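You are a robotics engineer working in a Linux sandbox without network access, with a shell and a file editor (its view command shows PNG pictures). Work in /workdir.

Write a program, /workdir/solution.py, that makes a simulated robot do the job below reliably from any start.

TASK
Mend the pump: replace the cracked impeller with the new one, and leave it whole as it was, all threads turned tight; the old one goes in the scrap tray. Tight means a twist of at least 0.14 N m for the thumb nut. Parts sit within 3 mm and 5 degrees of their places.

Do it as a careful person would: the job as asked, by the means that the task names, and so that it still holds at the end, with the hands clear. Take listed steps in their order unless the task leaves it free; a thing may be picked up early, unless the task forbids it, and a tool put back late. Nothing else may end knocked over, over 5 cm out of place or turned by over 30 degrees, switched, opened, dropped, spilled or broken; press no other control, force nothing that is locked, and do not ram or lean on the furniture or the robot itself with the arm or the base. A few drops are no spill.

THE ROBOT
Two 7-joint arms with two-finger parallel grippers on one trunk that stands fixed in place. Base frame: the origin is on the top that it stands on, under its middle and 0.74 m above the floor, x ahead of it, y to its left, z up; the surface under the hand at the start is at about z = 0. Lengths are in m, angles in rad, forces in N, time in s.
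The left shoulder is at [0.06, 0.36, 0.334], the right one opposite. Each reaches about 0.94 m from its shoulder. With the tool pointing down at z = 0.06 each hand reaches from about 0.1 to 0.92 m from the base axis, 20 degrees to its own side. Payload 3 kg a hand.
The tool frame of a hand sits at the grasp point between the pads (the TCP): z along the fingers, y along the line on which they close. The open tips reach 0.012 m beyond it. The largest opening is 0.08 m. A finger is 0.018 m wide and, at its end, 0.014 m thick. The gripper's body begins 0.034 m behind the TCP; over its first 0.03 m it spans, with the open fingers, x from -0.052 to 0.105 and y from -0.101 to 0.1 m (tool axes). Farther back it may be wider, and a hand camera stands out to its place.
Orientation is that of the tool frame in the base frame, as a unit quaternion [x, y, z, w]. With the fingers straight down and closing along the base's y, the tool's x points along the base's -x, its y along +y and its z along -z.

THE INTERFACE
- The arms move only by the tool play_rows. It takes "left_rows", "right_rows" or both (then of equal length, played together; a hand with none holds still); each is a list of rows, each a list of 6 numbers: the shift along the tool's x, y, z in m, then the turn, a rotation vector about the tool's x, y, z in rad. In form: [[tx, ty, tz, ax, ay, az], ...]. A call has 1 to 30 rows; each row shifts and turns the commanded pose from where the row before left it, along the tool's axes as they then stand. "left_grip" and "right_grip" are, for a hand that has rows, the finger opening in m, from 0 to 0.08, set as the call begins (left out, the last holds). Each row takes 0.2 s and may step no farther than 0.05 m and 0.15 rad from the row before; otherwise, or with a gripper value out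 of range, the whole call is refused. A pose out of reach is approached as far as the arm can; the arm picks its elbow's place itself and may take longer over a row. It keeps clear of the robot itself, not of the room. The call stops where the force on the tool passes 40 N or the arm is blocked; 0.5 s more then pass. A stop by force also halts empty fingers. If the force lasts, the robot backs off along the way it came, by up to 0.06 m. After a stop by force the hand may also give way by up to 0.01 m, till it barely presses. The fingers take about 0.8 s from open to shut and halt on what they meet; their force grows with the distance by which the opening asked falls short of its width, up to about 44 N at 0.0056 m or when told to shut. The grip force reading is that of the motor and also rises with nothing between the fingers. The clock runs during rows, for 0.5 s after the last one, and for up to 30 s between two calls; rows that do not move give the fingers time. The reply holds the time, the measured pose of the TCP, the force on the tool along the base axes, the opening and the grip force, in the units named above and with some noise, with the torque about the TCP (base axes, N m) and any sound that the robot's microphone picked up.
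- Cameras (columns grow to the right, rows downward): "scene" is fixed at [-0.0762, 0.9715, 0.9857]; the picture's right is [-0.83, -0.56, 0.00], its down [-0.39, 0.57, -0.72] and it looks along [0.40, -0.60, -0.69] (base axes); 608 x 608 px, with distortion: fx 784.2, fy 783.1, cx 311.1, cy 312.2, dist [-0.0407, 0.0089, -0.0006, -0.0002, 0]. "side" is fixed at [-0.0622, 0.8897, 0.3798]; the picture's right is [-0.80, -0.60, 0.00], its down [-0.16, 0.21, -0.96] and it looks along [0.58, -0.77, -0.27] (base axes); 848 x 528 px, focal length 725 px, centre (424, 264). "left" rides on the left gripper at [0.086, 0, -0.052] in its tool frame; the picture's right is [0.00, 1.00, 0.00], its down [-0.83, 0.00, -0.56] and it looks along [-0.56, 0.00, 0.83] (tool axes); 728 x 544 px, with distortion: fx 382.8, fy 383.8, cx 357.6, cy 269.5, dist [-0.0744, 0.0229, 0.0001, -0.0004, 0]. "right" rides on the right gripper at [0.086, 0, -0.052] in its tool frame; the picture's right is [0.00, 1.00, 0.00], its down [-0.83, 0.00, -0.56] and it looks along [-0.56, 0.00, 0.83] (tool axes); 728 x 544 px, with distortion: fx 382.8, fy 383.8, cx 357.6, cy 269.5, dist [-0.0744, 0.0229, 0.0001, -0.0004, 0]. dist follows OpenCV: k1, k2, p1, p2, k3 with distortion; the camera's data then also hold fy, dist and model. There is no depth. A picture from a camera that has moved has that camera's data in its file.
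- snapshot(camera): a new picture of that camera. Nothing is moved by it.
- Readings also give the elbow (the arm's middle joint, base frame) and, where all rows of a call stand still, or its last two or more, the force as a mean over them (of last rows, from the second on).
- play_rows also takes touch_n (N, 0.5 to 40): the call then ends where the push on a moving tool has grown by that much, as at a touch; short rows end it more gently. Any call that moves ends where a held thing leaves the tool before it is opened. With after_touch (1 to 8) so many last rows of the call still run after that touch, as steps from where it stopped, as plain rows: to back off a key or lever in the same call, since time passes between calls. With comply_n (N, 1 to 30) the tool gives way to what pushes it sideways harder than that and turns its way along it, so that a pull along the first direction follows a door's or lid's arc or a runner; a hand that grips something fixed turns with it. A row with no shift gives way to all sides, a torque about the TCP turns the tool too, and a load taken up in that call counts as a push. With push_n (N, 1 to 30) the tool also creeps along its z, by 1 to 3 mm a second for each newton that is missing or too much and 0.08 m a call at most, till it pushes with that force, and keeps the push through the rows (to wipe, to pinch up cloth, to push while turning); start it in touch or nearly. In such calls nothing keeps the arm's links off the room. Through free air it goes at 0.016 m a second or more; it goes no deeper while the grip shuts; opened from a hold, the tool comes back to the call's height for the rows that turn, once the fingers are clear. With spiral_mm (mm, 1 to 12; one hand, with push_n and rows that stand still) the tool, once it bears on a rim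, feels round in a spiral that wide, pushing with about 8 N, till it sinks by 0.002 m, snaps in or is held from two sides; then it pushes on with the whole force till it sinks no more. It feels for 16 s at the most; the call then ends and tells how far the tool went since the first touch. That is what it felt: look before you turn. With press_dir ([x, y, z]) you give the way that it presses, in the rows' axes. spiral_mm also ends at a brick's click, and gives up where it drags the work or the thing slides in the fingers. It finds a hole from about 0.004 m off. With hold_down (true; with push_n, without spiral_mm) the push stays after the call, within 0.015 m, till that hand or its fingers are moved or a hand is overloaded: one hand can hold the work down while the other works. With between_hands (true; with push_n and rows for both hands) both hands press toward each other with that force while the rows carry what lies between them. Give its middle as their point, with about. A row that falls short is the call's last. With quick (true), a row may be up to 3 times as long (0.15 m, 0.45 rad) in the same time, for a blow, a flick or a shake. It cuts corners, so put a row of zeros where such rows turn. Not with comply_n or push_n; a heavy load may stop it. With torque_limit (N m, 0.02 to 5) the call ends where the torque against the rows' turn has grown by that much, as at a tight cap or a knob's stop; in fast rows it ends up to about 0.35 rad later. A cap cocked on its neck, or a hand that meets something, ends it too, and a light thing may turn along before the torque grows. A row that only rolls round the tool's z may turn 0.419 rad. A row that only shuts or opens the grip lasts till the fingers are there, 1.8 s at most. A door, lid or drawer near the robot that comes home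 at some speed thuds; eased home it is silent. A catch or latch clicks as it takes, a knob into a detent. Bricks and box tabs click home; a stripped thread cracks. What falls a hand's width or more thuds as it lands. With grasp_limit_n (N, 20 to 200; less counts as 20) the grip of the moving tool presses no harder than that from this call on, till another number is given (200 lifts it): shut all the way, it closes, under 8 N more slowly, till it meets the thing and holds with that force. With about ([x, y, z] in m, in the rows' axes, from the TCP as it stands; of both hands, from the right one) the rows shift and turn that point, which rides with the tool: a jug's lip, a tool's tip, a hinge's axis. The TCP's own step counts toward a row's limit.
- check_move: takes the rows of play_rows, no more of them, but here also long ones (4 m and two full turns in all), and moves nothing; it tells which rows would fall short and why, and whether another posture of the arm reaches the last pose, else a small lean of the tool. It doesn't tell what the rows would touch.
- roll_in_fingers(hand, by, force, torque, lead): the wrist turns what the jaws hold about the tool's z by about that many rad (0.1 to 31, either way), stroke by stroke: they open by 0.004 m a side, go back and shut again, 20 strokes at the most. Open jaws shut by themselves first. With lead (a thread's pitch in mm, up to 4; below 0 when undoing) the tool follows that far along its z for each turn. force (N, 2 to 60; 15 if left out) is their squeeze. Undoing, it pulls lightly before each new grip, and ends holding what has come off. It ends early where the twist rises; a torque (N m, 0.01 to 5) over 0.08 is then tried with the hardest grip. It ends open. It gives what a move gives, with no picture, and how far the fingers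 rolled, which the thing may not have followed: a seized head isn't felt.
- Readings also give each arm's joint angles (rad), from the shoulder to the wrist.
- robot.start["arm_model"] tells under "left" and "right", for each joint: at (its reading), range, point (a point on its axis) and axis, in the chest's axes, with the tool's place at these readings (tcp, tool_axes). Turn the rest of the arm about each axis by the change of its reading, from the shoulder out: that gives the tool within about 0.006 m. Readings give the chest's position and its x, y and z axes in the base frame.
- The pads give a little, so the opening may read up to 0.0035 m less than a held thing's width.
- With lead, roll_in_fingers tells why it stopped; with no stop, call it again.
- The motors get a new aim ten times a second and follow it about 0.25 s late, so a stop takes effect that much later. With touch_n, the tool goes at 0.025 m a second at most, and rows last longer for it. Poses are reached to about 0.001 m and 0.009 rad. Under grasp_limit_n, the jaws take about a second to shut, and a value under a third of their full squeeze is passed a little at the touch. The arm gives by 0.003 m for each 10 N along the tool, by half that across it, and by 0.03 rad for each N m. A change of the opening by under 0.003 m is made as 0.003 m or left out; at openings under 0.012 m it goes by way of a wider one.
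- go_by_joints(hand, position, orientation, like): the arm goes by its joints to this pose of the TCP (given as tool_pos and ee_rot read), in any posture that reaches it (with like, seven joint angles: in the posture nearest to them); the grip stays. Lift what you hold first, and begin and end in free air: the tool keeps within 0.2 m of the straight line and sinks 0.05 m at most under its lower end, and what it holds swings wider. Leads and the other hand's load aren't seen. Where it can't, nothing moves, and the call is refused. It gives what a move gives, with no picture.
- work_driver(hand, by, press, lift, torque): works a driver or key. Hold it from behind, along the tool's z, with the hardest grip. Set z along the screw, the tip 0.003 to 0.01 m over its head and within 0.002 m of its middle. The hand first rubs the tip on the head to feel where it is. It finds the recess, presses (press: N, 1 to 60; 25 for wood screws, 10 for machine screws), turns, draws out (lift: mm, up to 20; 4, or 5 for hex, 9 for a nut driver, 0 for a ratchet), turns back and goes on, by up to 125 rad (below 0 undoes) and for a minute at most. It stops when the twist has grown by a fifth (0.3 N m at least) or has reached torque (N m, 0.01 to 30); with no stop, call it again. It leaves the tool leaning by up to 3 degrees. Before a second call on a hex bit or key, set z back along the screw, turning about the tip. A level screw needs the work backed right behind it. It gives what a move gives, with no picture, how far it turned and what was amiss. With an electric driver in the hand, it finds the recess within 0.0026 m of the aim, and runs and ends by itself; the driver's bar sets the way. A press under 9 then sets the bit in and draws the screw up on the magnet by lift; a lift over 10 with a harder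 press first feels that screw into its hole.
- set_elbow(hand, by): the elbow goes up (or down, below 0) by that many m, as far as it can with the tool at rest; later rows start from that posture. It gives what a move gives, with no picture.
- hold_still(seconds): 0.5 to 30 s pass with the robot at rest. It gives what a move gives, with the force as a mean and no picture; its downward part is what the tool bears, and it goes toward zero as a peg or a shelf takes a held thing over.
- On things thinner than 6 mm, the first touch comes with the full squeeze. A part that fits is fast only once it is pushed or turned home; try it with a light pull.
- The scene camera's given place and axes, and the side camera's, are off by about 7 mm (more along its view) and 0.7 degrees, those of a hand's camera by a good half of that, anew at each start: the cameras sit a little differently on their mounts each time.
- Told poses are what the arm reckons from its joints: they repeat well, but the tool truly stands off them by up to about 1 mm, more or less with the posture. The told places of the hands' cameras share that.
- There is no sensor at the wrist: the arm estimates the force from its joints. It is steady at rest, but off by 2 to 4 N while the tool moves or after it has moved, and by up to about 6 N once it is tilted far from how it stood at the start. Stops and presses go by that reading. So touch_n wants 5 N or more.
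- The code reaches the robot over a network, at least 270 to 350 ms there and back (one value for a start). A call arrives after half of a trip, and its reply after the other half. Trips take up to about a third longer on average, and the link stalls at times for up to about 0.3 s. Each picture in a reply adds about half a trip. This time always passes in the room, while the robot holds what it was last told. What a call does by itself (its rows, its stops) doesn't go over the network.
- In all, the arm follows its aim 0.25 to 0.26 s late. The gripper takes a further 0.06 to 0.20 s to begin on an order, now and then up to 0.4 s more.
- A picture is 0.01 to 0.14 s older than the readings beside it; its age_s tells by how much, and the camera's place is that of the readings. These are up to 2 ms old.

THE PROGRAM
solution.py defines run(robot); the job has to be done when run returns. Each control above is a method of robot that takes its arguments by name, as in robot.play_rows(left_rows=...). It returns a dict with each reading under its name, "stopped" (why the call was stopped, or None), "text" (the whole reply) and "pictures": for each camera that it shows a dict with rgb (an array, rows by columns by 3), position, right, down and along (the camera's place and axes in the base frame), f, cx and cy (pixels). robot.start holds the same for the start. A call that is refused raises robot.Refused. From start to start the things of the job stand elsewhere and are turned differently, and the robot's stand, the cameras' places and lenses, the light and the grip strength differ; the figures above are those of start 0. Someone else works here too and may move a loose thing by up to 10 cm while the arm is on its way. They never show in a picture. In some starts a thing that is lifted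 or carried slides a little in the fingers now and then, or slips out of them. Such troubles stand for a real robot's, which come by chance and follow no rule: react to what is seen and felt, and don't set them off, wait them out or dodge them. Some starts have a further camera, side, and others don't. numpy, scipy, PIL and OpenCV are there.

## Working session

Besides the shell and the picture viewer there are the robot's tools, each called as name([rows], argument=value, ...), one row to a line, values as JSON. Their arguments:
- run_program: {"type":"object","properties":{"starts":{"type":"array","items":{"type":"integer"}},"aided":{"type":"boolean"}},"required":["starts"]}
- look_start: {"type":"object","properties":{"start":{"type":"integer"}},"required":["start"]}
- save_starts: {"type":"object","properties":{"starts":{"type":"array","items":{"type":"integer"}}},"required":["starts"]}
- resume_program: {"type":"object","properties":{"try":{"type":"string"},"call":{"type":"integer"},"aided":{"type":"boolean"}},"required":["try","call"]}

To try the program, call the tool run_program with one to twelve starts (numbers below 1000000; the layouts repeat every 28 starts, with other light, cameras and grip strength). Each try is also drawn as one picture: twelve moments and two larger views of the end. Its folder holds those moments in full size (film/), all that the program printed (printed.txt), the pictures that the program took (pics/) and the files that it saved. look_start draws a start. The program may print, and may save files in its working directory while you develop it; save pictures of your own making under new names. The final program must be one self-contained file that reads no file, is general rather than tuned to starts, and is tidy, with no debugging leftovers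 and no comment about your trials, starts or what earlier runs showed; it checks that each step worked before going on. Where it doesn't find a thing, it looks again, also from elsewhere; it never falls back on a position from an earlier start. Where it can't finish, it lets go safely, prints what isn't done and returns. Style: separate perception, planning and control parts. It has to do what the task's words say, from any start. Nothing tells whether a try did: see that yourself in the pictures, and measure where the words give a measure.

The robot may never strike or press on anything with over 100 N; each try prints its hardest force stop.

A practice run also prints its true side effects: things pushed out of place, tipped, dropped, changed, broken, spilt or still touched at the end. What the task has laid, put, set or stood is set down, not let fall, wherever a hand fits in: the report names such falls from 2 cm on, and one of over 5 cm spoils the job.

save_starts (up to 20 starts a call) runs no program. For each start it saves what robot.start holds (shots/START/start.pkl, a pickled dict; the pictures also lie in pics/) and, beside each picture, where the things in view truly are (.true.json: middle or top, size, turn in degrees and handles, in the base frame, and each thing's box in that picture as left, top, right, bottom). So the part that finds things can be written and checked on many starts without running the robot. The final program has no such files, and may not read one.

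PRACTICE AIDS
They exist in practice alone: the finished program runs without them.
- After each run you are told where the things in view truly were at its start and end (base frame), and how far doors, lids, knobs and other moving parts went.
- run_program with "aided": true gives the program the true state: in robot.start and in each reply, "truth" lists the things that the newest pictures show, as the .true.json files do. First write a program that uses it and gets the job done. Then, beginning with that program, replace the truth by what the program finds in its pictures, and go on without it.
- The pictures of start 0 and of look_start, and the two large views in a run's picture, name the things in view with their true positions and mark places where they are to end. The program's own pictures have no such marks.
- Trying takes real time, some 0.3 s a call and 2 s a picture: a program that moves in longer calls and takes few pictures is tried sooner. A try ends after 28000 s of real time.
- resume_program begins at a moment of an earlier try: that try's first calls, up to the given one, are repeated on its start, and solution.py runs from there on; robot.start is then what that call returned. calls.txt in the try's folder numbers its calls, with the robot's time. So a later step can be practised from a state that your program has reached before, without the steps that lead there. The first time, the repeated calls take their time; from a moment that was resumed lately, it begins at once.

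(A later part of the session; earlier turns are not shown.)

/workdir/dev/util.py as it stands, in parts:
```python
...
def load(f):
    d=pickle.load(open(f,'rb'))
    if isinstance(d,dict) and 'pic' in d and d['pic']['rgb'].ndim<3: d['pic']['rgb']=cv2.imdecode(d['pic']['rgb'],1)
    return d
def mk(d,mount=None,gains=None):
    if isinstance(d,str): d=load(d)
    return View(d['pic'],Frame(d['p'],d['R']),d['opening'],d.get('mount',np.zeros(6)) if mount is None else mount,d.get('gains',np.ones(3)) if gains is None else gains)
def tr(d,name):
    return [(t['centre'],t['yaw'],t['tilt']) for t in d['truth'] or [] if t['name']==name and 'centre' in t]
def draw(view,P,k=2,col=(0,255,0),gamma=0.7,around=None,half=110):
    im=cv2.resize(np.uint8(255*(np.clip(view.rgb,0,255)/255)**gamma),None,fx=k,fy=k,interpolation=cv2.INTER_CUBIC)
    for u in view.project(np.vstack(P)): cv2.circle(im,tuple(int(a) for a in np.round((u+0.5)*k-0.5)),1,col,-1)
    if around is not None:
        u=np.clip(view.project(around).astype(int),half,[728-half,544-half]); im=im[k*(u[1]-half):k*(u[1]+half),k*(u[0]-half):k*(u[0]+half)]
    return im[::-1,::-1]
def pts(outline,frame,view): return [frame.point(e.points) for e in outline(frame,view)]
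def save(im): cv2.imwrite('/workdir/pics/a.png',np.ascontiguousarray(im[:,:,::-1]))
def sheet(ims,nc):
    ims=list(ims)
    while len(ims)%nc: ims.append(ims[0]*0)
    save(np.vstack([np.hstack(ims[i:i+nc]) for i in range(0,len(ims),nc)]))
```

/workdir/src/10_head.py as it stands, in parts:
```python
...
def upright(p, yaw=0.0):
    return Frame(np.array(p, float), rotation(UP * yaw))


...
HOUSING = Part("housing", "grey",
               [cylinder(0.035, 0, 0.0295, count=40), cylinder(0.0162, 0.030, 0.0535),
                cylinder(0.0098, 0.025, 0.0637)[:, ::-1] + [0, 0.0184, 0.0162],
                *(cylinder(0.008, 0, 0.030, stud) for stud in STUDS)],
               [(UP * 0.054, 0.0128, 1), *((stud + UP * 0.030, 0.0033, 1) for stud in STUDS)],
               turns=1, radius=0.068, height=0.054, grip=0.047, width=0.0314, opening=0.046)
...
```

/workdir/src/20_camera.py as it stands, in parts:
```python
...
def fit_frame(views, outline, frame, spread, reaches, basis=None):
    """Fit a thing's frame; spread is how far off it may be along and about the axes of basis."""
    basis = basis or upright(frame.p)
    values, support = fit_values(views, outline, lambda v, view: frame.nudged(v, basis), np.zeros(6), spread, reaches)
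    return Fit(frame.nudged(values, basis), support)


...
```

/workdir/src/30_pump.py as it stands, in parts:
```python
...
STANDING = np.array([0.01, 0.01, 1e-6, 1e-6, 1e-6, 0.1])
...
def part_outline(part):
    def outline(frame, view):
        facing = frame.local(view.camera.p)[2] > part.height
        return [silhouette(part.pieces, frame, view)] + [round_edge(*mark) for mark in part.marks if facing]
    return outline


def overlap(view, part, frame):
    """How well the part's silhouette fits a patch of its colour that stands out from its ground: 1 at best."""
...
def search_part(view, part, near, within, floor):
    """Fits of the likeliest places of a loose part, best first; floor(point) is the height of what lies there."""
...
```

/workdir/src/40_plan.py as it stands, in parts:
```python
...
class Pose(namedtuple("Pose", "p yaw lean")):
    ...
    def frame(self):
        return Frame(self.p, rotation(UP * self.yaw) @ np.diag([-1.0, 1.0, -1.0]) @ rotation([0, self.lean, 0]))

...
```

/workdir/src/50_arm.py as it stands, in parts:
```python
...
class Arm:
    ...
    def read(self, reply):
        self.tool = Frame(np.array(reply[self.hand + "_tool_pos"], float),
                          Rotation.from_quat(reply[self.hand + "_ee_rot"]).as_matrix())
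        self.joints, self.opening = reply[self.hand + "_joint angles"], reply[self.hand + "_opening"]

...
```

```bash
cd /workdir && cat src/60_job.py
```

```text
class Job:
    """The steps of the repair. Each one checks its result, and raises a Setback if that isn't right."""

    STROKES = round((THREAD_TOP - NUT_SEAT) / PITCH * np.pi / SWEEP)        # from a nut's seat to the thread's end

    def __init__(self, robot):
        self.scene = Scene()
        left, right = ArmModel(robot.start, "left"), ArmModel(robot.start, "right")
        self.arms = [Arm(robot, "left", Planner(left, right, self.scene)),
                     Arm(robot, "right", Planner(right, left, self.scene))]

    # ---- the arms' turns ----

    def rest(self, arm):
        if np.linalg.norm(arm.aim.p - arm.planner.model.rest.p) > 0.01:
            arm.travel(arm.planner.model.rest)

    def engage(self, arm):
        """Give the table to this arm."""
        self.rest(next(other for other in self.arms if other is not arm))
        return arm

    def main_arm(self):
        """The arm farther from the pump, which has room to work on it from straight above."""
        return self.engage(max(self.arms, key=lambda arm: apart(arm.planner.model.shoulder, self.scene.pump.p)))

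    # ---- looking ----

    def overview(self, shift):
        """A picture from each hand, high above the table."""
        for arm in sorted(self.arms, key=lambda arm: -arm.planner.model.sense * arm.aim.p[1]):
            arm.travel(Pose(np.array([0.37, -0.2 * arm.planner.model.sense + shift, 0.33]), 0.0, 0.55))
        return [arm.look() for arm in self.arms]

    def survey(self):
        """Find the pump, the trays and what must be kept clear of."""
        scene, views, middle = self.scene, [], np.array([0.3, 0.0, 0.0])
        for shift in (0.0, 0.08, -0.08):
            views += self.overview(shift)
            pump = search_pump(views, middle, 0.3)
            leaflet = pump and search_leaflet(views, pump)
            trays = {colour: search_tray(views, colour, middle, 0.55) for colour in ("blue", "red")}
            if leaflet and all(trays.values()):
                scene.pump, scene.leaflet, scene.trays = pump, leaflet, trays
                scene.cloth, scene.table = search_cloth(views, pump), bare_table(views, pump.p)
                scene.new.place = upright(at_height(trays["blue"].p, TRAY_FLOOR))
                return
        raise Setback("the pump, its leaflet and both trays aren't all to be seen")

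    def calibrate(self):
        """Learn how each camera sits on its hand, from views all round the pump."""
        for arm in sorted(self.arms, key=lambda arm: apart(arm.planner.model.shoulder, self.scene.pump.p)):
            self.engage(arm)
            views = [self.view_pump(arm)]
            for turn in (-0.8, 0.9, 2.5):
                pose = arm.planner.viewpoint(at_height(self.scene.pump.p, 0.1), 0.105, turn, (0.0, 0.25, -0.25, 0.45))
                if pose:
                    arm.travel(pose)
                    views.append(arm.look())
            (pump, support), mount = calibrate(views, self.scene.pump, 0.01)
            if support < 0.6:
                raise Setback("the views of the pump don't agree")
            self.scene.pump, arm.mount = pump, mount

    def views_around(self, arm, point, distance):
        """Views of a point from above, then from higher up and of what lies around it."""
        around = [(0.12 * level(angle), 0.2) for angle in np.arange(4) * np.pi / 2]
        for shift, each in [(0, distance), (0, 0.25), *around]:
            pose = arm.planner.viewpoint(point + shift, each)
            if pose:
                arm.travel(pose)
                yield arm.look()

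    def view_pump(self, arm):
        """Look for the pump where it last stood and round about. Returns the view that shows it."""
        for view in self.views_around(arm, at_height(self.scene.pump.p, 0.1), 0.12):
            pump = search_pump([view], self.scene.pump.p, 0.15)
            if pump:
                self.scene.pump = pump
                return view
        raise Setback("the pump isn't to be seen")

    def note_trays(self, view):
        for colour, tray in self.scene.trays.items():
            if apart(tray.p, view.camera.p) < 0.2:
                self.scene.trays[colour] = search_tray([view], colour, tray.p, 0.13) or tray

    def spot(self, view, item, near, within):
        """The place of a loose item in this view, or None."""
        for pieces, frame in self.scene.bodies(item):
            view.hide(pieces, frame)
        return find_part(view, item.part, near, within, self.scene.floor)

    def locate(self, item):
        """Look for a loose item where it last lay and round about, with one hand's camera and then the other's."""
        near = item.place.p
        for arm in sorted(self.arms, key=lambda arm: abs(apart(arm.planner.model.shoulder, near) - 0.4)):
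            for view in self.views_around(self.engage(arm), at_height(near, 0), 0.16):
                self.note_trays(view)
                place = self.spot(view, item, near, 0.25)
                if place:
                    item.place, item.doubtful = place, False
                    return
        raise Setback(f"the {item.part.name} isn't to be seen standing anywhere near")

    def hover(self, arm, pose, height):
        """Go above a pose at the pump and look. Returns the pose as it should be for the pump seen, and the view."""
        before = self.scene.pump
        arm.travel(pose.at(height))
        view = arm.look()
        pump = refine_pump(view, before, self.scene.housing.fitted)
        if pump is None or apart(pump.p, before.p) > 0.006:
            self.scene.pump = refine_pump(self.view_pump(arm), self.scene.pump, self.scene.housing.fitted) or self.scene.pump
            raise Setback("the pump has been moved")
        self.scene.pump = pump
        return pose.following(before, pump), view

    # ---- taking up and setting down ----

    def grip_for(self, item, frame, suits):
        """The arm, engaged, and the pose that take the item from that frame."""
        planner, pose = needed(choose_grip([arm.planner for arm in self.arms], item, frame, suits),
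                               f"no hand can get at the {item.part.name}")
        return self.engage(next(arm for arm in self.arms if arm.planner is planner)), pose

    def pick_up(self, item, suits):
        """Take a loose item, looking at it from just above first. Returns the arm that carries it."""
        if item.doubtful:
            self.locate(item)
        item.doubtful = True
        arm, pose = self.grip_for(item, item.place, suits)
        arm.grip(item.part.opening)
        arm.travel(pose.moved(UP * 0.04))
        place = self.spot(arm.look(), item, item.place.p, 0.015)
        if place is None or apart(place.p, item.place.p) > 0.008:
            raise Setback(f"the {item.part.name} has been moved")
        pose, item.place = pose.moved(place.p - item.place.p), place
        arm.slide(pose.at(arm.aim.p[2]))
        arm.come_down(pose.p[2])
        arm.clasp(item.part)
        arm.take(item, place)
        arm.rise(0.03)
        return arm

    def set_down(self, arm, foot, ground):
        """Stand the carried item on that spot, if the ground is still to be seen there."""
        item = arm.item
        pose = needed(arm.planner.setting(item, arm.hold, foot), f"the {item.part.name} can't be stood there")
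        arm.travel(pose.moved(UP * 0.04))
        view = arm.look()
        view.hide(item.part.pieces, arm.tool.carry(arm.hold))
        if not shows_ground(view, ground, foot, item.part.radius + 0.01):
            return False
        if not arm.lower(pose.p[2] - 0.006):
            raise Setback(f"nothing bears the {item.part.name}")
        arm.release()
        place = self.spot(arm.look(), item, foot, 0.02)
        item.place, item.doubtful = place or upright(foot), place is None
        return True

    def park(self, arm):
        """Stand the carried item on a free spot of the table."""
        item = arm.item
        for _ in range(4):
            if item.parking is None:
                item.parking = needed(arm.planner.parking(item), f"there is no room to put the {item.part.name} down")
            if self.set_down(arm, item.parking, "wood"):
                return
            points, bare = self.scene.table
            self.scene.table, item.parking = (points, np.minimum(bare, apart(points, item.parking))), None
        raise Setback(f"no spot is free for the {item.part.name}")

    def bring(self, item, height):
        """Carry an item to just above its seat. Returns the arm, and the pose in which the item would sit there."""
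        arm = self.pick_up(item, lambda planner, hold: planner.fitting(item, hold))
        pose = needed(arm.planner.fitting(item, arm.hold), f"the {item.part.name} has to be gripped anew")
        pose, view = self.hover(arm, pose, pose.p[2] + height)
        if item.part is NUT:
            return arm, pose
        hold, support = refine_held(view, item.part, arm.hold)
        if support > 0.4:
            slid, arm.hold = np.linalg.norm(hold.p - arm.hold.p), hold
            if slid > 0.0025:
                raise Setback(f"the {item.part.name} has shifted in the fingers")
        seat = self.scene.pump.carry(item.seat)
        turn = wrap(seat.yaw - pose.frame.carry(arm.hold).yaw) if item.part is HOUSING else 0.0
        return arm, placing(arm.hold, seat.p, pose.yaw + turn)

    # ---- the steps ----

    def reserve_parking(self):
        for item in (self.scene.housing, *self.scene.nuts):
            item.parking = self.main_arm().planner.parking(item)

    def come_to_nut(self, nut):
        """Set the fingers round a nut on its stud. Returns the arm, and the middle of a stroke on the seated nut."""
        arm = self.main_arm()
        arm.grip(NUT.opening)
        middle, _ = self.hover(arm, needed(arm.planner.turning(nut), "the hand has no room to turn a nut"), 0.135)
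        arm.slide(middle.at(arm.aim.p[2]))
        arm.come_down(middle.p[2] + self.lift(nut))
        arm.clasp(NUT)
        return arm, middle

    def lift(self, nut):
        """How high a nut on its stud stands over its seat."""
        return np.clip(nut.slack, 0, self.STROKES) * PITCH * SWEEP / np.pi

    def turn_nut(self, arm, nut, middle, way):
        """Give a nut one stroke: outward for a way of 1, inward for -1."""
        pose = middle.moved(UP * self.lift(nut))
        arm.stroke(pose.turned(-way * SWEEP), NUT.opening)
        arm.stroke(pose.turned(way * SWEEP), 0.0)
        if abs(arm.opening - NUT.width) > 0.003:
            raise Setback("the fingers have lost the nut")
        nut.slack += way

    def remove_nut(self, nut):
        if not nut.fitted:
            return self.stow(nut)
        arm, middle = self.come_to_nut(nut)
        for _ in range(self.STROKES + 12):
            self.turn_nut(arm, nut, middle, 1)
            if nut.slack > self.STROKES and not arm.holds_fast():
                arm.take(nut, upright(arm.tool.p - UP * NUT.grip))
                arm.rise(0.012)
                return self.park(arm)
        raise Setback("the nut doesn't come off")

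    def lift_off(self, item, suits):
        """Draw the housing or the impeller straight up from its seat. Returns the arm that carries it."""
        arm, pose = self.grip_for(item, self.scene.pump.carry(item.seat), suits)
        arm.grip(item.part.opening)
        pose, _ = self.hover(arm, pose, 0.14)
        arm.slide(pose.at(arm.aim.p[2]))
        arm.come_down(pose.p[2])
        arm.clasp(item.part)
        arm.take(item, self.scene.pump.carry(item.seat))
        arm.rise(0.014, step=0.001)
        arm.rise(0.034, step=0.003)
        return arm

    def stow(self, item):
        """See to it that an item that has come off the pump stands out of the way."""
        if item.doubtful:
            self.locate(item)
        if item.part is HOUSING and apart(item.place.p, self.scene.pump.p) < 0.13:
            self.park(self.pick_up(item, lambda planner, hold: True))

    def remove_housing(self):
        housing = self.scene.housing
        if not housing.fitted:
            return self.stow(housing)
        self.park(self.lift_off(housing, lambda planner, hold: planner.setting(housing, hold, housing.parking)))

    def scrap_impeller(self):
        def suits(planner, hold):
            return planner.setting(old, hold, middle())

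        def middle():
            return at_height(self.scene.trays["red"].p, TRAY_FLOOR)

        old = self.scene.old
        arm = self.lift_off(old, suits) if old.fitted else self.pick_up(old, suits)
        if not self.set_down(arm, middle(), "red"):
            tray = next(filter(None, (search_tray([view], "red", middle(), 0.15)
                                      for view in self.views_around(arm, middle(), 0.2))), None)
            self.scene.trays["red"] = needed(tray, "the scrap tray isn't to be seen")
            if not self.set_down(arm, middle(), "red"):
                raise Setback("the scrap tray has been moved")
        if old.doubtful:
            self.locate(old)
        if (np.abs(self.scene.trays["red"].local(old.place.p)[:2]) > TRAY_SIZE / 2 - 0.015).any():
            raise Setback("the cracked impeller doesn't lie in the scrap tray")

    def fit_impeller(self):
        new = self.scene.new
        arm, seated = self.bring(new, 0.052)
        arm.feel_in(seated.moved(UP * (SHAFT_TOP - IMPELLER_SEAT)), 0.005)
        for force in (20.0, 30.0):
            arm.lower(seated.p[2] - 0.015, force, 0.001)
            if "snap" in arm.report:
                break
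        if arm.tool.p[2] > seated.p[2] + 0.002:
            raise Setback("the new impeller doesn't go home on the shaft")
        new.fitted = True
        arm.release()
        arm.look()

    def fit_housing(self):
        housing = self.scene.housing
        arm, seated = self.bring(housing, 0.056)
        arm.feel_in(seated.moved(UP * (STUD_TOP - HOUSING_SEAT)), 0.006)
        arm.lower(seated.p[2] - 0.008, 12.0, 0.002)
        if arm.tool.p[2] > seated.p[2] + 0.002:
            raise Setback("the housing doesn't go down onto the pump")
        housing.fitted = True
        arm.release()
        arm.look()

    def start_nut(self, nut):
        """Set a loose nut on its stud and catch the thread. Returns the arm, and the middle of a stroke at the seat."""
        arm, middle = self.bring(nut, 0.036)
        arm.slide(middle.at(arm.aim.p[2]))
        arm.stroke(arm.aim.turned(SWEEP), None)
        arm.feel_in(middle.turned(SWEEP).moved(UP * (STUD_TOP - NUT_SEAT)), 0.002)
        arm.stroke(arm.aim.moved(UP * -0.0013).turned(-2 * SWEEP), None)
        if not arm.holds_fast():
            raise Setback("the nut hasn't caught its thread")
        nut.fitted, nut.slack, arm.item = True, self.STROKES - 1, None
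        return arm, middle._replace(p=at_height(arm.tool.p, middle.p[2]))

    def fit_nut(self, nut):
        """Run a nut down to its seat."""
        arm, middle = self.come_to_nut(nut) if nut.fitted else self.start_nut(nut)
        while nut.slack > 0:
            self.turn_nut(arm, nut, middle, -1)
        arm.let_go(NUT)

    def tighten_nut(self, nut):
        """Turn a nut till the fingers slip on it, and try that it withstands a twist well above the one asked for."""
        arm, middle = self.come_to_nut(nut)
        for _ in range(8):
            self.turn_nut(arm, nut, middle, -1)
            if nut.slack <= -2:
                arm.stroke(middle, NUT.opening)
                if arm.stroke(middle.turned(-0.4), 0.0, 0.02, torque_limit=2 * TIGHT):
                    return arm.let_go(NUT)
        raise Setback("the nut doesn't draw tight")

    def check_pump(self):
        self.view_pump(self.main_arm())

    def clear_hands(self):
        for arm in self.arms:
            self.rest(arm)

    def recover(self):
        """Put down whatever is carried, open the fingers and draw the hands up."""
        for arm in self.arms:
            if arm.item:
                arm.slide(arm.aim.at(max(arm.aim.p[2], min(arm.aim.p[2] + 0.045, 0.16))), step=0.004)
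                self.park(arm)
            elif arm.aim.p[2] < 0.13:
                arm.grip(min(arm.opening + 0.012, 0.08))
                arm.rise(0.035)

    def let_go(self):
        """Lower whatever is still carried onto what lies under it, and leave it there."""
        for arm in self.arms:
            if arm.item:
                arm.lower(0.0, step=0.01)
                arm.release()

    def steps(self):
        nuts = list(enumerate(self.scene.nuts, 1))
        return [("find the pump and the trays", self.survey),
                ("measure the pump", self.calibrate),
                ("choose where to lay the parts", self.reserve_parking),
                *((f"take off thumb nut {number}", partial(self.remove_nut, nut)) for number, nut in nuts),
                ("take off the housing", self.remove_housing),
                ("put the cracked impeller in the scrap tray", self.scrap_impeller),
                ("fit the new impeller", self.fit_impeller),
                ("put the housing back", self.fit_housing),
                *((f"screw on thumb nut {number}", partial(self.fit_nut, nut)) for number, nut in nuts),
                *((f"tighten thumb nut {number}", partial(self.tighten_nut, nut)) for number, nut in nuts),
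                ("check the pump", self.check_pump),
                ("draw the hands clear", self.clear_hands)]

    def attempt(self, name, step, tries):
        """Run a step till it works. Returns whether it did."""
        for count in range(tries):
            if count % 4 == 0:
                for arm in self.arms:
                    arm.planner.shunned.clear()
            try:
                if count:
                    self.recover()
                step()
                return True
            except Setback as setback:
                print(f"{name}: {setback}")
        return False


def run(robot):
    job = Job(robot)
    steps = job.steps()
    for index, (name, step) in enumerate(steps):
        if not job.attempt(name, step, 8):
            job.attempt("put the parts down", job.recover, 3)
            job.attempt("let go", job.let_go, 1)
            job.attempt("draw the hands clear", job.clear_hands, 2)
            print("Not done: " + "; ".join(name for name, _ in steps[index:]))
            return
    print("The pump is mended.")
```

```bash
cd /workdir && ls dev runs | head -150; cat dev/build.sh dev/harness*.py dev/util.py dev/lg.py dev/f1.py 2>/dev/null
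```

```text
dev:
base.py
build.sh
cal0R.pkl
core0.py
ds.pkl
ds.py
ds2.pkl
ds2.py
ds3.pkl
ds3.py
ds4.py
e1.py
e2.py
f1.py
harness.py
k1.py
kin.py
layouts.py
lg.py
m1.py
m2.py
m3.py
m4.py
mk.sh
mkr.sh
mont.py
p1.py
p2.py
p3.py
p4.py
p5.py
q1.py
ref.py
ref2.py
sh2.py
show.py
t1.py
t2.py
t3.py
util.py
vis.py
x1.py
x10.py
x2.py
x3.py
x4.py
x5.py
x6.py
x7.py
x8.py
x9.py

runs:
003_start0
004_start0
005_start0
006_start0
007_start0
008_start0
009_start0
010_start17
010_start2
010_start7
011_start0
012_start0
013_start0
014_start0
015_start0
016_start0
017_start1
017_start22
017_start4
018_start1
018_start22
018_start9
019_start17
019_start2
020_start17
020_start2
020_start9
021_start9
022_start0
022_start10
022_start11
022_start14
022_start17
022_start19
022_start2
022_start24
022_start26
022_start3
022_start5
022_start7
023_start11
023_start12
023_start13
023_start14
023_start15
023_start19
023_start2
023_start26
023_start4
023_start5
023_start6
023_start8
024_start3
#!/bin/bash
# build.sh final | build.sh dev [stop-step-prefix] [extra.py]
cd /workdir
cat src/[1-6]*.py > solution.py
if [ "$1" = dev ]; then echo "STOP = '$2'" >> solution.py; cat dev/harness.py >> solution.py; [ -n "$3" ] && cat $3 >> solution.py; fi
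python -m py_compile solution.py && wc -l solution.py


# ---- development harness ----
import pickle, time, traceback, sys
np.set_printoptions(precision=4, suppress=True, linewidth=200)
LOG, NOTE = [], open('note.txt', 'w')
def note(*a): print(*a, file=NOTE, flush=True)
class Proxy:
    def __init__(s, robot):
        s.robot, s.start, s.Refused, s.n, s.last, s.pics = robot, robot.start, robot.Refused, 0, robot.start, 0
    def __getattr__(s, name):
        def call(**kw):
            stack = [f.name for f in traceback.extract_stack()[:-1] if f.name not in ('run', '_run', '<module>', 'attempt', 'order', 'play', 'w', 'main', '<genexpr>', 'look', 'inner')]
            s.n += 1
            r = getattr(s.robot, name)(**kw)
            if name != 'snapshot': s.last = r
            s.reply = r
            LOG.append(dict(n=s.n, name=name, kw=kw, stack=stack[-6:], r={k: v for k, v in r.items() if k != 'pictures'}))
            return r
        return call
_order, _look, _attempt, _run = Arm.order, Arm.look, Job.attempt, run
def order(self, control, goal, **kw):
    try: return _order(self, control, goal, **kw)
    finally:
        if LOG: LOG[-1].update(hand=self.hand, goal=(goal.p, goal.yaw, goal.lean), cmd=self.command.p, item=self.item and self.item.part.name, hold=self.item and tuple(self.hold))
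def look(self):
    v = _look(self); P = self.robot; pic = dict(P.reply['pictures'][self.hand])
    pic['rgb'] = cv2.imencode('.png', np.asarray(pic['rgb']))[1]
    sc = self.planner.scene
    pickle.dump(dict(pic=pic, truth=P.reply.get('truth'), p=self.tool.p, R=self.tool.axes, opening=self.opening, mount=self.mount, gains=self.gains,
                     pump=sc.pump and tuple(sc.pump), closed=sc.housing.fitted, item=self.item and self.item.part.name, hold=self.item and tuple(self.hold), stack=LOG[-1]['stack'], hand=self.hand), open('v%04d.pkl' % P.n, 'wb'))
    return v
def attempt(self, name, step, tries):
    P = self.arms[0].robot; note('==', name, 'call', P.n, 't', P.last['time_s'])
    if STOP and name.startswith(STOP): raise StopIteration
    def inner():
        try: step()
        except Setback as e: note('SETBACK call', P.n, e); raise
    try: return _attempt(self, name, inner, tries)
    finally: pickle.dump(LOG, open('log.pkl', 'wb'))
def brief(x):
    if isinstance(x, Fit): return brief(x.frame) + ' s=%.2f' % x.support
    if isinstance(x, Frame): return '%s yaw %.1f tilt %.1f' % (x.p, np.degrees(x.yaw), np.degrees(x.tilt))
    if isinstance(x, tuple): return ' '.join(map(brief, x))
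    return str(x)
def spy(name):
    f = globals()[name]
    def w(*a, **k):
        r = f(*a, **k); note('  ', LOG[-1]['n'], name, getattr(a[1], 'name', a[1] if isinstance(a[1], str) else ''), brief(r)); return r
    globals()[name] = w
for _n in ('search_pump', 'search_tray', 'search_leaflet', 'calibrate', 'refine_pump', 'find_part', 'refine_held', 'shows_ground'): spy(_n)
Arm.order, Arm.look, Job.attempt = order, look, attempt
def run(robot):
    try: _run(Proxy(robot))
    except StopIteration: pass
    finally: pickle.dump(LOG, open('log.pkl', 'wb'))
import pickle,glob,time,sys
for f in sorted(glob.glob('/workdir/src/[1-6]*.py')): exec(open(f).read())
np.set_printoptions(precision=4,suppress=True,linewidth=200)
def load(f):
    d=pickle.load(open(f,'rb'))
    if isinstance(d,dict) and 'pic' in d and d['pic']['rgb'].ndim<3: d['pic']['rgb']=cv2.imdecode(d['pic']['rgb'],1)
    return d
def mk(d,mount=None,gains=None):
    if isinstance(d,str): d=load(d)
    return View(d['pic'],Frame(d['p'],d['R']),d['opening'],d.get('mount',np.zeros(6)) if mount is None else mount,d.get('gains',np.ones(3)) if gains is None else gains)
def tr(d,name):
    return [(t['centre'],t['yaw'],t['tilt']) for t in d['truth'] or [] if t['name']==name and 'centre' in t]
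def draw(view,P,k=2,col=(0,255,0),gamma=0.7,around=None,half=110):
    im=cv2.resize(np.uint8(255*(np.clip(view.rgb,0,255)/255)**gamma),None,fx=k,fy=k,interpolation=cv2.INTER_CUBIC)
    for u in view.project(np.vstack(P)): cv2.circle(im,tuple(int(a) for a in np.round((u+0.5)*k-0.5)),1,col,-1)
    if around is not None:
        u=np.clip(view.project(around).astype(int),half,[728-half,544-half]); im=im[k*(u[1]-half):k*(u[1]+half),k*(u[0]-half):k*(u[0]+half)]
    return im[::-1,::-1]
def pts(outline,frame,view): return [frame.point(e.points) for e in outline(frame,view)]
def save(im): cv2.imwrite('/workdir/pics/a.png',np.ascontiguousarray(im[:,:,::-1]))
def sheet(ims,nc):
    ims=list(ims)
    while len(ims)%nc: ims.append(ims[0]*0)
    save(np.vstack([np.hstack(ims[i:i+nc]) for i in range(0,len(ims),nc)]))
import pickle,sys,numpy as np
np.set_printoptions(precision=4,suppress=True,linewidth=250)
def show(run,a,b,name=None,only=None):
    for e in pickle.load(open(f'/workdir/runs/{run}/log.pkl','rb')):
        if not a<=e['n']<=b: continue
        r=e['r']; st='>'.join(e['stack'][-2:])
        if only and only not in '>'.join(e['stack']): continue
        if e['name']=='snapshot': o='look '+st
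        else:
            h=e['hand']; p=np.array(r[h+'_tool_pos'])
            o='%s %s %s e%s y%.2f l%.2f F%s Mz%.2f op%.4f'%(h[0],'J' if e['name']=='go_by_joints' else e['stack'][-1] if e['stack'][-1]!='slide' else e['stack'][-2],p,np.round((p-e['cmd'])*1e3,1),e['goal'][1],e['goal'][2],np.array(r[h+'_contact_force']),r[h+'_moment'][2],r[h+'_opening'])
            if r['stopped']: o+=' STOP' if 'asked' in r['stopped'] else ' STOP '+r['stopped'][:90]
            x=[l for l in r['text'].split('\n') if not l.startswith(('head pan','left_','right_','chest','time_s','truth','left joints','right joints','stopped'))]
            if x: o+=' '+'|'.join(x)[:100]
        if name:
            t=[t for t in r.get('truth',[]) if name in t['name'] and 'centre' in t]
            if t and e['name']!='snapshot': t=sorted(t,key=lambda t:np.linalg.norm(np.array(t['centre'])-p))[:1]
            o+=''.join(' T%s %d %d'%(t['centre'],t['yaw'],t['tilt']) for t in t)
        print(e['n'],o)
if __name__=='__main__': show(sys.argv[1],int(sys.argv[2]),int(sys.argv[3]),*sys.argv[4:])
# kinematic dry run of the whole job
exec(open('/workdir/dev/q1.py').read().split("if __name__")[0])
import types,traceback
def dry(s,seed=0,verbose=False):
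    sc0,_=build(s); st=load(f'/workdir/shots/{s}/start.pkl'); rng=np.random.default_rng(seed*100+s)
    robot=types.SimpleNamespace(start=st,Refused=KeyError,play_rows='rows',go_by_joints='joints')
    job=Job(robot); sc=job.scene; ev=[]
    def order(self,control,goal,**a):
        q=self.planner.model.solve(goal)
        if q is not None and self.planner.model.forward(q)[1][2,1]<-.495: ev.append('!WALL')
        if q is None or (q<self.planner.model.limits[:,0]).any() or (q>self.planner.model.limits[:,1]).any(): ev.append('!LIMIT %s %s'%(self.hand[0],goal.p))
        self.aim=goal; self.tool=self.command=goal.frame; self.report='snap'
        g=a.get(self.hand+'_grip')
        if g is not None: self.opening=g or NUT.width
        return 'torque_limit' in a
    def clasp(self,part): self.opening=part.width; ev.append('%s%s%s'%(part.name[0],self.hand[0].upper(),'%.2f'%self.aim.lean if abs(self.aim.lean)>.01 else '')) if part is not NUT else 0
    def lower(self,z,force=6.,step=0):
        caller=traceback.extract_stack()[-2].name
        if caller=='set_down': self.slide(self.aim.at(z+.006)); return True
        if caller in('fit_impeller','fit_housing'): self.slide(self.aim.at(z+(.015 if caller=='fit_impeller' else .008))); return True
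        self.slide(self.aim.at(z)); return False
    Arm.order,Arm.clasp,Arm.lower=order,clasp,lower
    Arm.look=lambda self:types.SimpleNamespace(hide=lambda *a:0,camera=self.tool)
    Arm.holds_fast=lambda self:self.item is not None
    G=globals()
    G['search_pump']=lambda *a:sc.pump or sc0.pump
    G['search_leaflet']=lambda *a:sc0.leaflet
    G['search_tray']=lambda v,c,*a:sc.trays.get(c) or sc0.trays[c]
    G['search_cloth']=lambda *a:sc0.cloth
    G['bare_table']=lambda *a:sc0.table
    G['calibrate']=lambda v,p,d:(Fit(p,1),np.zeros(6))
    G['refine_pump']=lambda v,p,c:p
    G['refine_held']=lambda v,p,h:Fit(h,1)
    G['shows_ground']=lambda *a:True
    def find_part(v,part,near,within,floor):
        it=min((i for i in sc.items if i.part is part),key=lambda i:apart(i.place.p,near) if i.place else 9)
        if it.fitted: return sc.pump.carry(it.seat)
        if it is sc.new and not it.__dict__.get('seen'): it.seen=True; return sc0.new.place
        return upright(at_height(near,floor(near)),it.place.yaw)
    G['find_part']=find_part
    if seed:
        for _ in range(200):
            d=rng.uniform(.04,.1)*level(rng.uniform(0,7)); c=rng.choice(['blue','red']); t=sc0.trays[c]; t=t._replace(p=t.p+d)
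            P=t.point(lattice([-.5,0,.5],[-.5,0,.5],[0])*[*TRAY_SIZE,0])
            l=sc0.leaflet.local(P)
            if apart(P,sc0.pump.p).min()>.1 and not((l[:,0]>-.01)&(np.abs(l[:,1])<.22)).any() and min(apart(P,[.06,y]).min() for y in(.36,-.36))>.11 and np.abs(P[:,1]).max()<.5:
                sc0.trays[c]=t
                if c=='blue': sc0.new.place=sc0.new.place._replace(p=sc0.new.place.p+d)
                ev.append('%s>%s'%(c,t.p[:2].round(2))); break
    _route=Planner.route
    def route(self,*a):
        r=_route(self,*a)
        if r and len(r)>1: ev.append('via%d'%len(r))
        return r
    Planner.route=route
    t0=time.time()
    try:
      for name,step in job.steps():
        for k in range(4):
            try:
                if k: job.recover()
                step(); break
            except Setback as e: ev.append('[%s: %s]'%(name,e))
        else: ev.append('FAILED'); break
    finally: Planner.route=_route
    return '%2d/%d %s %.0fs'%(s,seed,' '.join(ev),time.time()-t0)
if __name__=='__main__':
    from multiprocessing import Pool
    seeds=eval(sys.argv[1]); L=[int(a) for a in sys.argv[2:]] or range(28)
    with Pool() as p:
        for o in p.starmap(dry,[(s,k) for k in seeds for s in L],1): print(o[:400])
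```

```bash
cd /workdir && tail -40 runs/023_start26/note.txt | cut -c1-200; echo; tail -30 runs/023_start15/note.txt | cut -c1-200; echo; grep -n -B6 -A10 SETBACK runs/023_start19/note.txt | cut -c1-200
```

```text
SETBACK call 257 a move was refused: it found no way there; nothing moved
   260 search_tray blue [0.3195 0.3335 0.    ] yaw 80.0 tilt 0.0
   260 find_part new impeller [0.3156 0.3698 0.004 ] yaw -10.4 tilt 0.0
SETBACK call 264 a move was refused: it found no way there; nothing moved
   267 search_tray blue [0.319 0.333 0.   ] yaw 80.0 tilt 0.0
   267 find_part new impeller [0.3157 0.37   0.004 ] yaw 79.6 tilt 0.0
SETBACK call 271 a move was refused: it found no way there; nothing moved
   274 search_tray blue [0.32   0.3325 0.    ] yaw 79.0 tilt 0.0
   274 find_part new impeller [0.3157 0.3699 0.004 ] yaw 79.6 tilt 0.0
   278 find_part new impeller [0.3155 0.3694 0.004 ] yaw 79.5 tilt 0.0
   285 refine_pump  [ 0.1766  0.0853 -0.    ] yaw -111.1 tilt 0.0
   285 refine_held new impeller [-0.0066  0.0001  0.0257] yaw 121.2 tilt 159.9 s=0.83
== put the housing back call 292 t 692.4
   295 find_part housing [0.3015 0.0122 0.    ] yaw -40.0 tilt 0.0
   302 find_part housing None
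SETBACK call 302 the housing has been moved
   310 find_part housing [0.3017 0.0121 0.    ] yaw -40.0 tilt 0.0
   317 find_part housing None
SETBACK call 317 the housing has been moved
   325 find_part housing [0.3015 0.0121 0.    ] yaw -40.0 tilt 0.0
   332 find_part housing None
SETBACK call 332 the housing has been moved
   340 find_part housing [0.3016 0.0122 0.    ] yaw -40.0 tilt 0.0
   347 find_part housing None
SETBACK call 347 the housing has been moved
   355 find_part housing [0.3014 0.0123 0.    ] yaw -40.0 tilt 0.0
   362 find_part housing None
SETBACK call 362 the housing has been moved
   370 find_part housing [0.3018 0.0121 0.    ] yaw -40.0 tilt 0.0
   377 find_part housing None
SETBACK call 377 the housing has been moved
   385 find_part housing [0.3016 0.0121 0.    ] yaw -40.0 tilt 0.0
   392 find_part housing None
SETBACK call 392 the housing has been moved
   400 find_part housing [0.3018 0.0121 0.    ] yaw -39.9 tilt 0.0
   407 find_part housing None
SETBACK call 407 the housing has been moved
== put the parts down call 407 t 1028.4
== let go call 409 t 1032.7
== draw the hands clear call 409 t 1032.7

== find the pump and the trays call 0 t 0.0
   5 search_pump  [0.211 0.066 0.   ] yaw -60.0 tilt 0.0
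   5 search_leaflet  [0.451 0.056 0.   ] yaw 2.0 tilt 0.0
   5 search_tray blue [0.3495 0.283  0.    ] yaw 81.0 tilt 0.0
   5 search_tray red [ 0.3225 -0.224   0.    ] yaw 121.0 tilt 0.0
== measure the pump call 5 t 4.9
   8 search_pump  [0.209 0.067 0.   ] yaw -61.0 tilt 0.0
   14 calibrate  [ 0.2129  0.0687 -0.    ] yaw -60.4 tilt 0.0 s=0.87 [ 0.0038  0.0019 -0.0038  0.      0.0018 -0.0021]
   18 search_pump  [0.2124 0.0697 0.    ] yaw -60.0 tilt 0.0
   24 calibrate  [0.2119 0.0696 0.    ] yaw -60.1 tilt 0.0 s=0.83 [-0.     -0.0027  0.0056 -0.0045  0.0015 -0.004 ]
== choose where to lay the parts call 24 t 45.8
== take off thumb nut 1 call 24 t 45.8
   27 refine_pump  [0.2124 0.0697 0.    ] yaw -60.0 tilt 0.0
SETBACK call 78 the thumb nut can't be stood there
== put the parts down call 85 t 206.5
SETBACK call 86 the thumb nut can't be stood there
== let go call 88 t 209.9
== draw the hands clear call 91 t 216.3

39-   273 find_part housing [ 0.2567 -0.1916 -0.    ] yaw 62.8 tilt 0.0
40-   281 refine_pump  [ 0.3208 -0.0638 -0.    ] yaw -38.0 tilt 0.0
41-   281 refine_held housing [0.0011 0.0001 0.0475] yaw -47.1 tilt 179.6 s=0.76
42-== screw on thumb nut 1 call 288 t 686.4
43-   293 find_part thumb nut [0.4162 0.0278 0.    ] yaw -0.0 tilt 0.0
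44-   300 refine_pump  [ 0.3204 -0.0649 -0.    ] yaw -37.8 tilt 0.0
45:SETBACK call 317 the thumb nut doesn't go into its place
46-   321 shows_ground wood True
47-   325 find_part thumb nut [ 0.4163  0.028  -0.    ] yaw -0.0 tilt 0.0
48-   328 find_part thumb nut [0.4163 0.0279 0.    ] yaw -0.0 tilt 0.0
49-   335 refine_pump  [ 0.3204 -0.0643 -0.    ] yaw -37.4 tilt 0.0
50-== screw on thumb nut 2 call 387 t 907.0
51-   392 find_part thumb nut [ 0.1862 -0.1013  0.    ] yaw 0.0 tilt 0.0
52-   399 refine_pump  [ 0.3209 -0.0628 -0.    ] yaw -37.0 tilt 0.0
53-== screw on thumb nut 3 call 451 t 1065.6
54-   456 find_part thumb nut [ 0.4269 -0.1628  0.    ] yaw -0.0 tilt 0.0
55-   463 refine_pump  [ 0.3203 -0.0627 -0.    ] yaw -37.3 tilt 0.0
```

```bash
cd /workdir && cat > /tmp/a.py <<'E'
exec(open('/workdir/dev/util.py').read())
d=load('runs/023_start26/v0302.pkl'); v=mk(d)
print(d['p'],d['stack'],tr(d,'housing'),[t['name'] for t in d['truth']])
save(draw(v,[np.array([[.3015,.012,0]])],k=1))
E
python /tmp/a.py
```

```text
[0.3018 0.0122 0.0867] ['_run_module_as_main', '_run_code', 'fit_housing', 'bring', 'pick_up'] [] ['pump jig', 'pump housing', 'new impeller', 'thumb nut', 'thumb nut', 'thumb nut', 'cracked impeller', 'scrap', 'pump leaflet', 'scrap tray', 'spares tray', 'yellow t-shirt']
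```

View /workdir/pics/a.png

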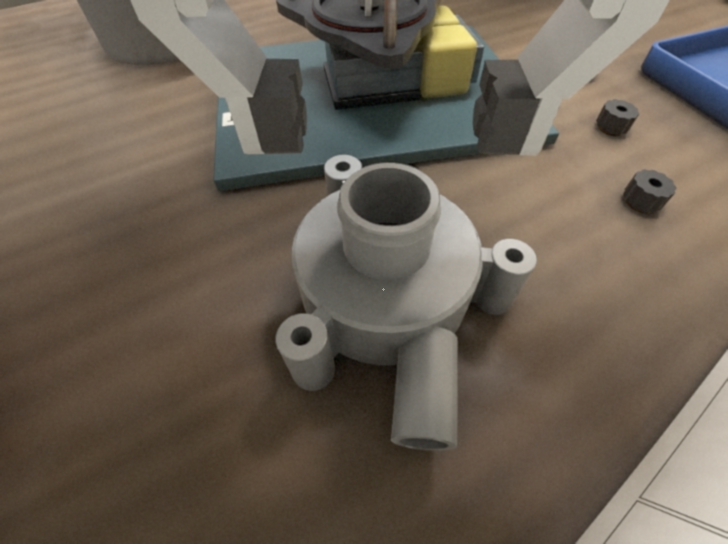

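```bash
cd /workdir && cat > /tmp/a.py <<'E'
exec(open('/workdir/dev/util.py').read())
d=load('runs/023_start26/v0302.pkl'); v=mk(d)
print(tr(d,'pump housing'))
near=np.array([.3015,.0122,0]); part=HOUSING
spread = STANDING * [0.3, 0.3, 1, 1, 1, 1]
R=search_part(v,part,near,.015,lambda p:0.)
ims=[]
for r in R[:10]:
    f,s=fit_frame([v],part_outline(part),r.frame,spread,(5,3,2,2))
    print(r.frame.p,np.degrees(r.frame.yaw),r.support,'->',f.p,np.degrees(f.yaw),s,overlap(v,part,f))
    ims.append(draw(v,pts(part_outline(part),f,v),k=1))
t=upright(near,np.radians(-40))
f,s=fit_frame([v],part_outline(part),t,spread,(5,3,2,2)); print('true',overlap(v,part,t),f.p,np.degrees(f.yaw),s,overlap(v,part,f))
ims=[ims[0],draw(v,pts(part_outline(part),f,v),k=1),np.uint8(np.dstack([v.cues['grey']*255]*3))[::-1,::-1]]
sheet(ims,2)
E
python /tmp/a.py
```

```text
[([0.314, 0.015, 0.027], -40.0, 0)]
[0.3011 0.0132 0.    ] -40.00000000000002 0.9384791685286301 -> [ 0.3011  0.013  -0.    ] -39.85824866097514 0.832258064516129 0.9397887094112763
[0.3015 0.0131 0.    ] -40.2329560679866 0.9315641365533881 -> [ 0.3011  0.013  -0.    ] -39.85897025558613 0.832258064516129 0.9398373180800788
true 0.9073168423191861 [ 0.3011  0.013  -0.    ] -39.84798695410744 0.8344086021505376 0.9391885280588608
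```

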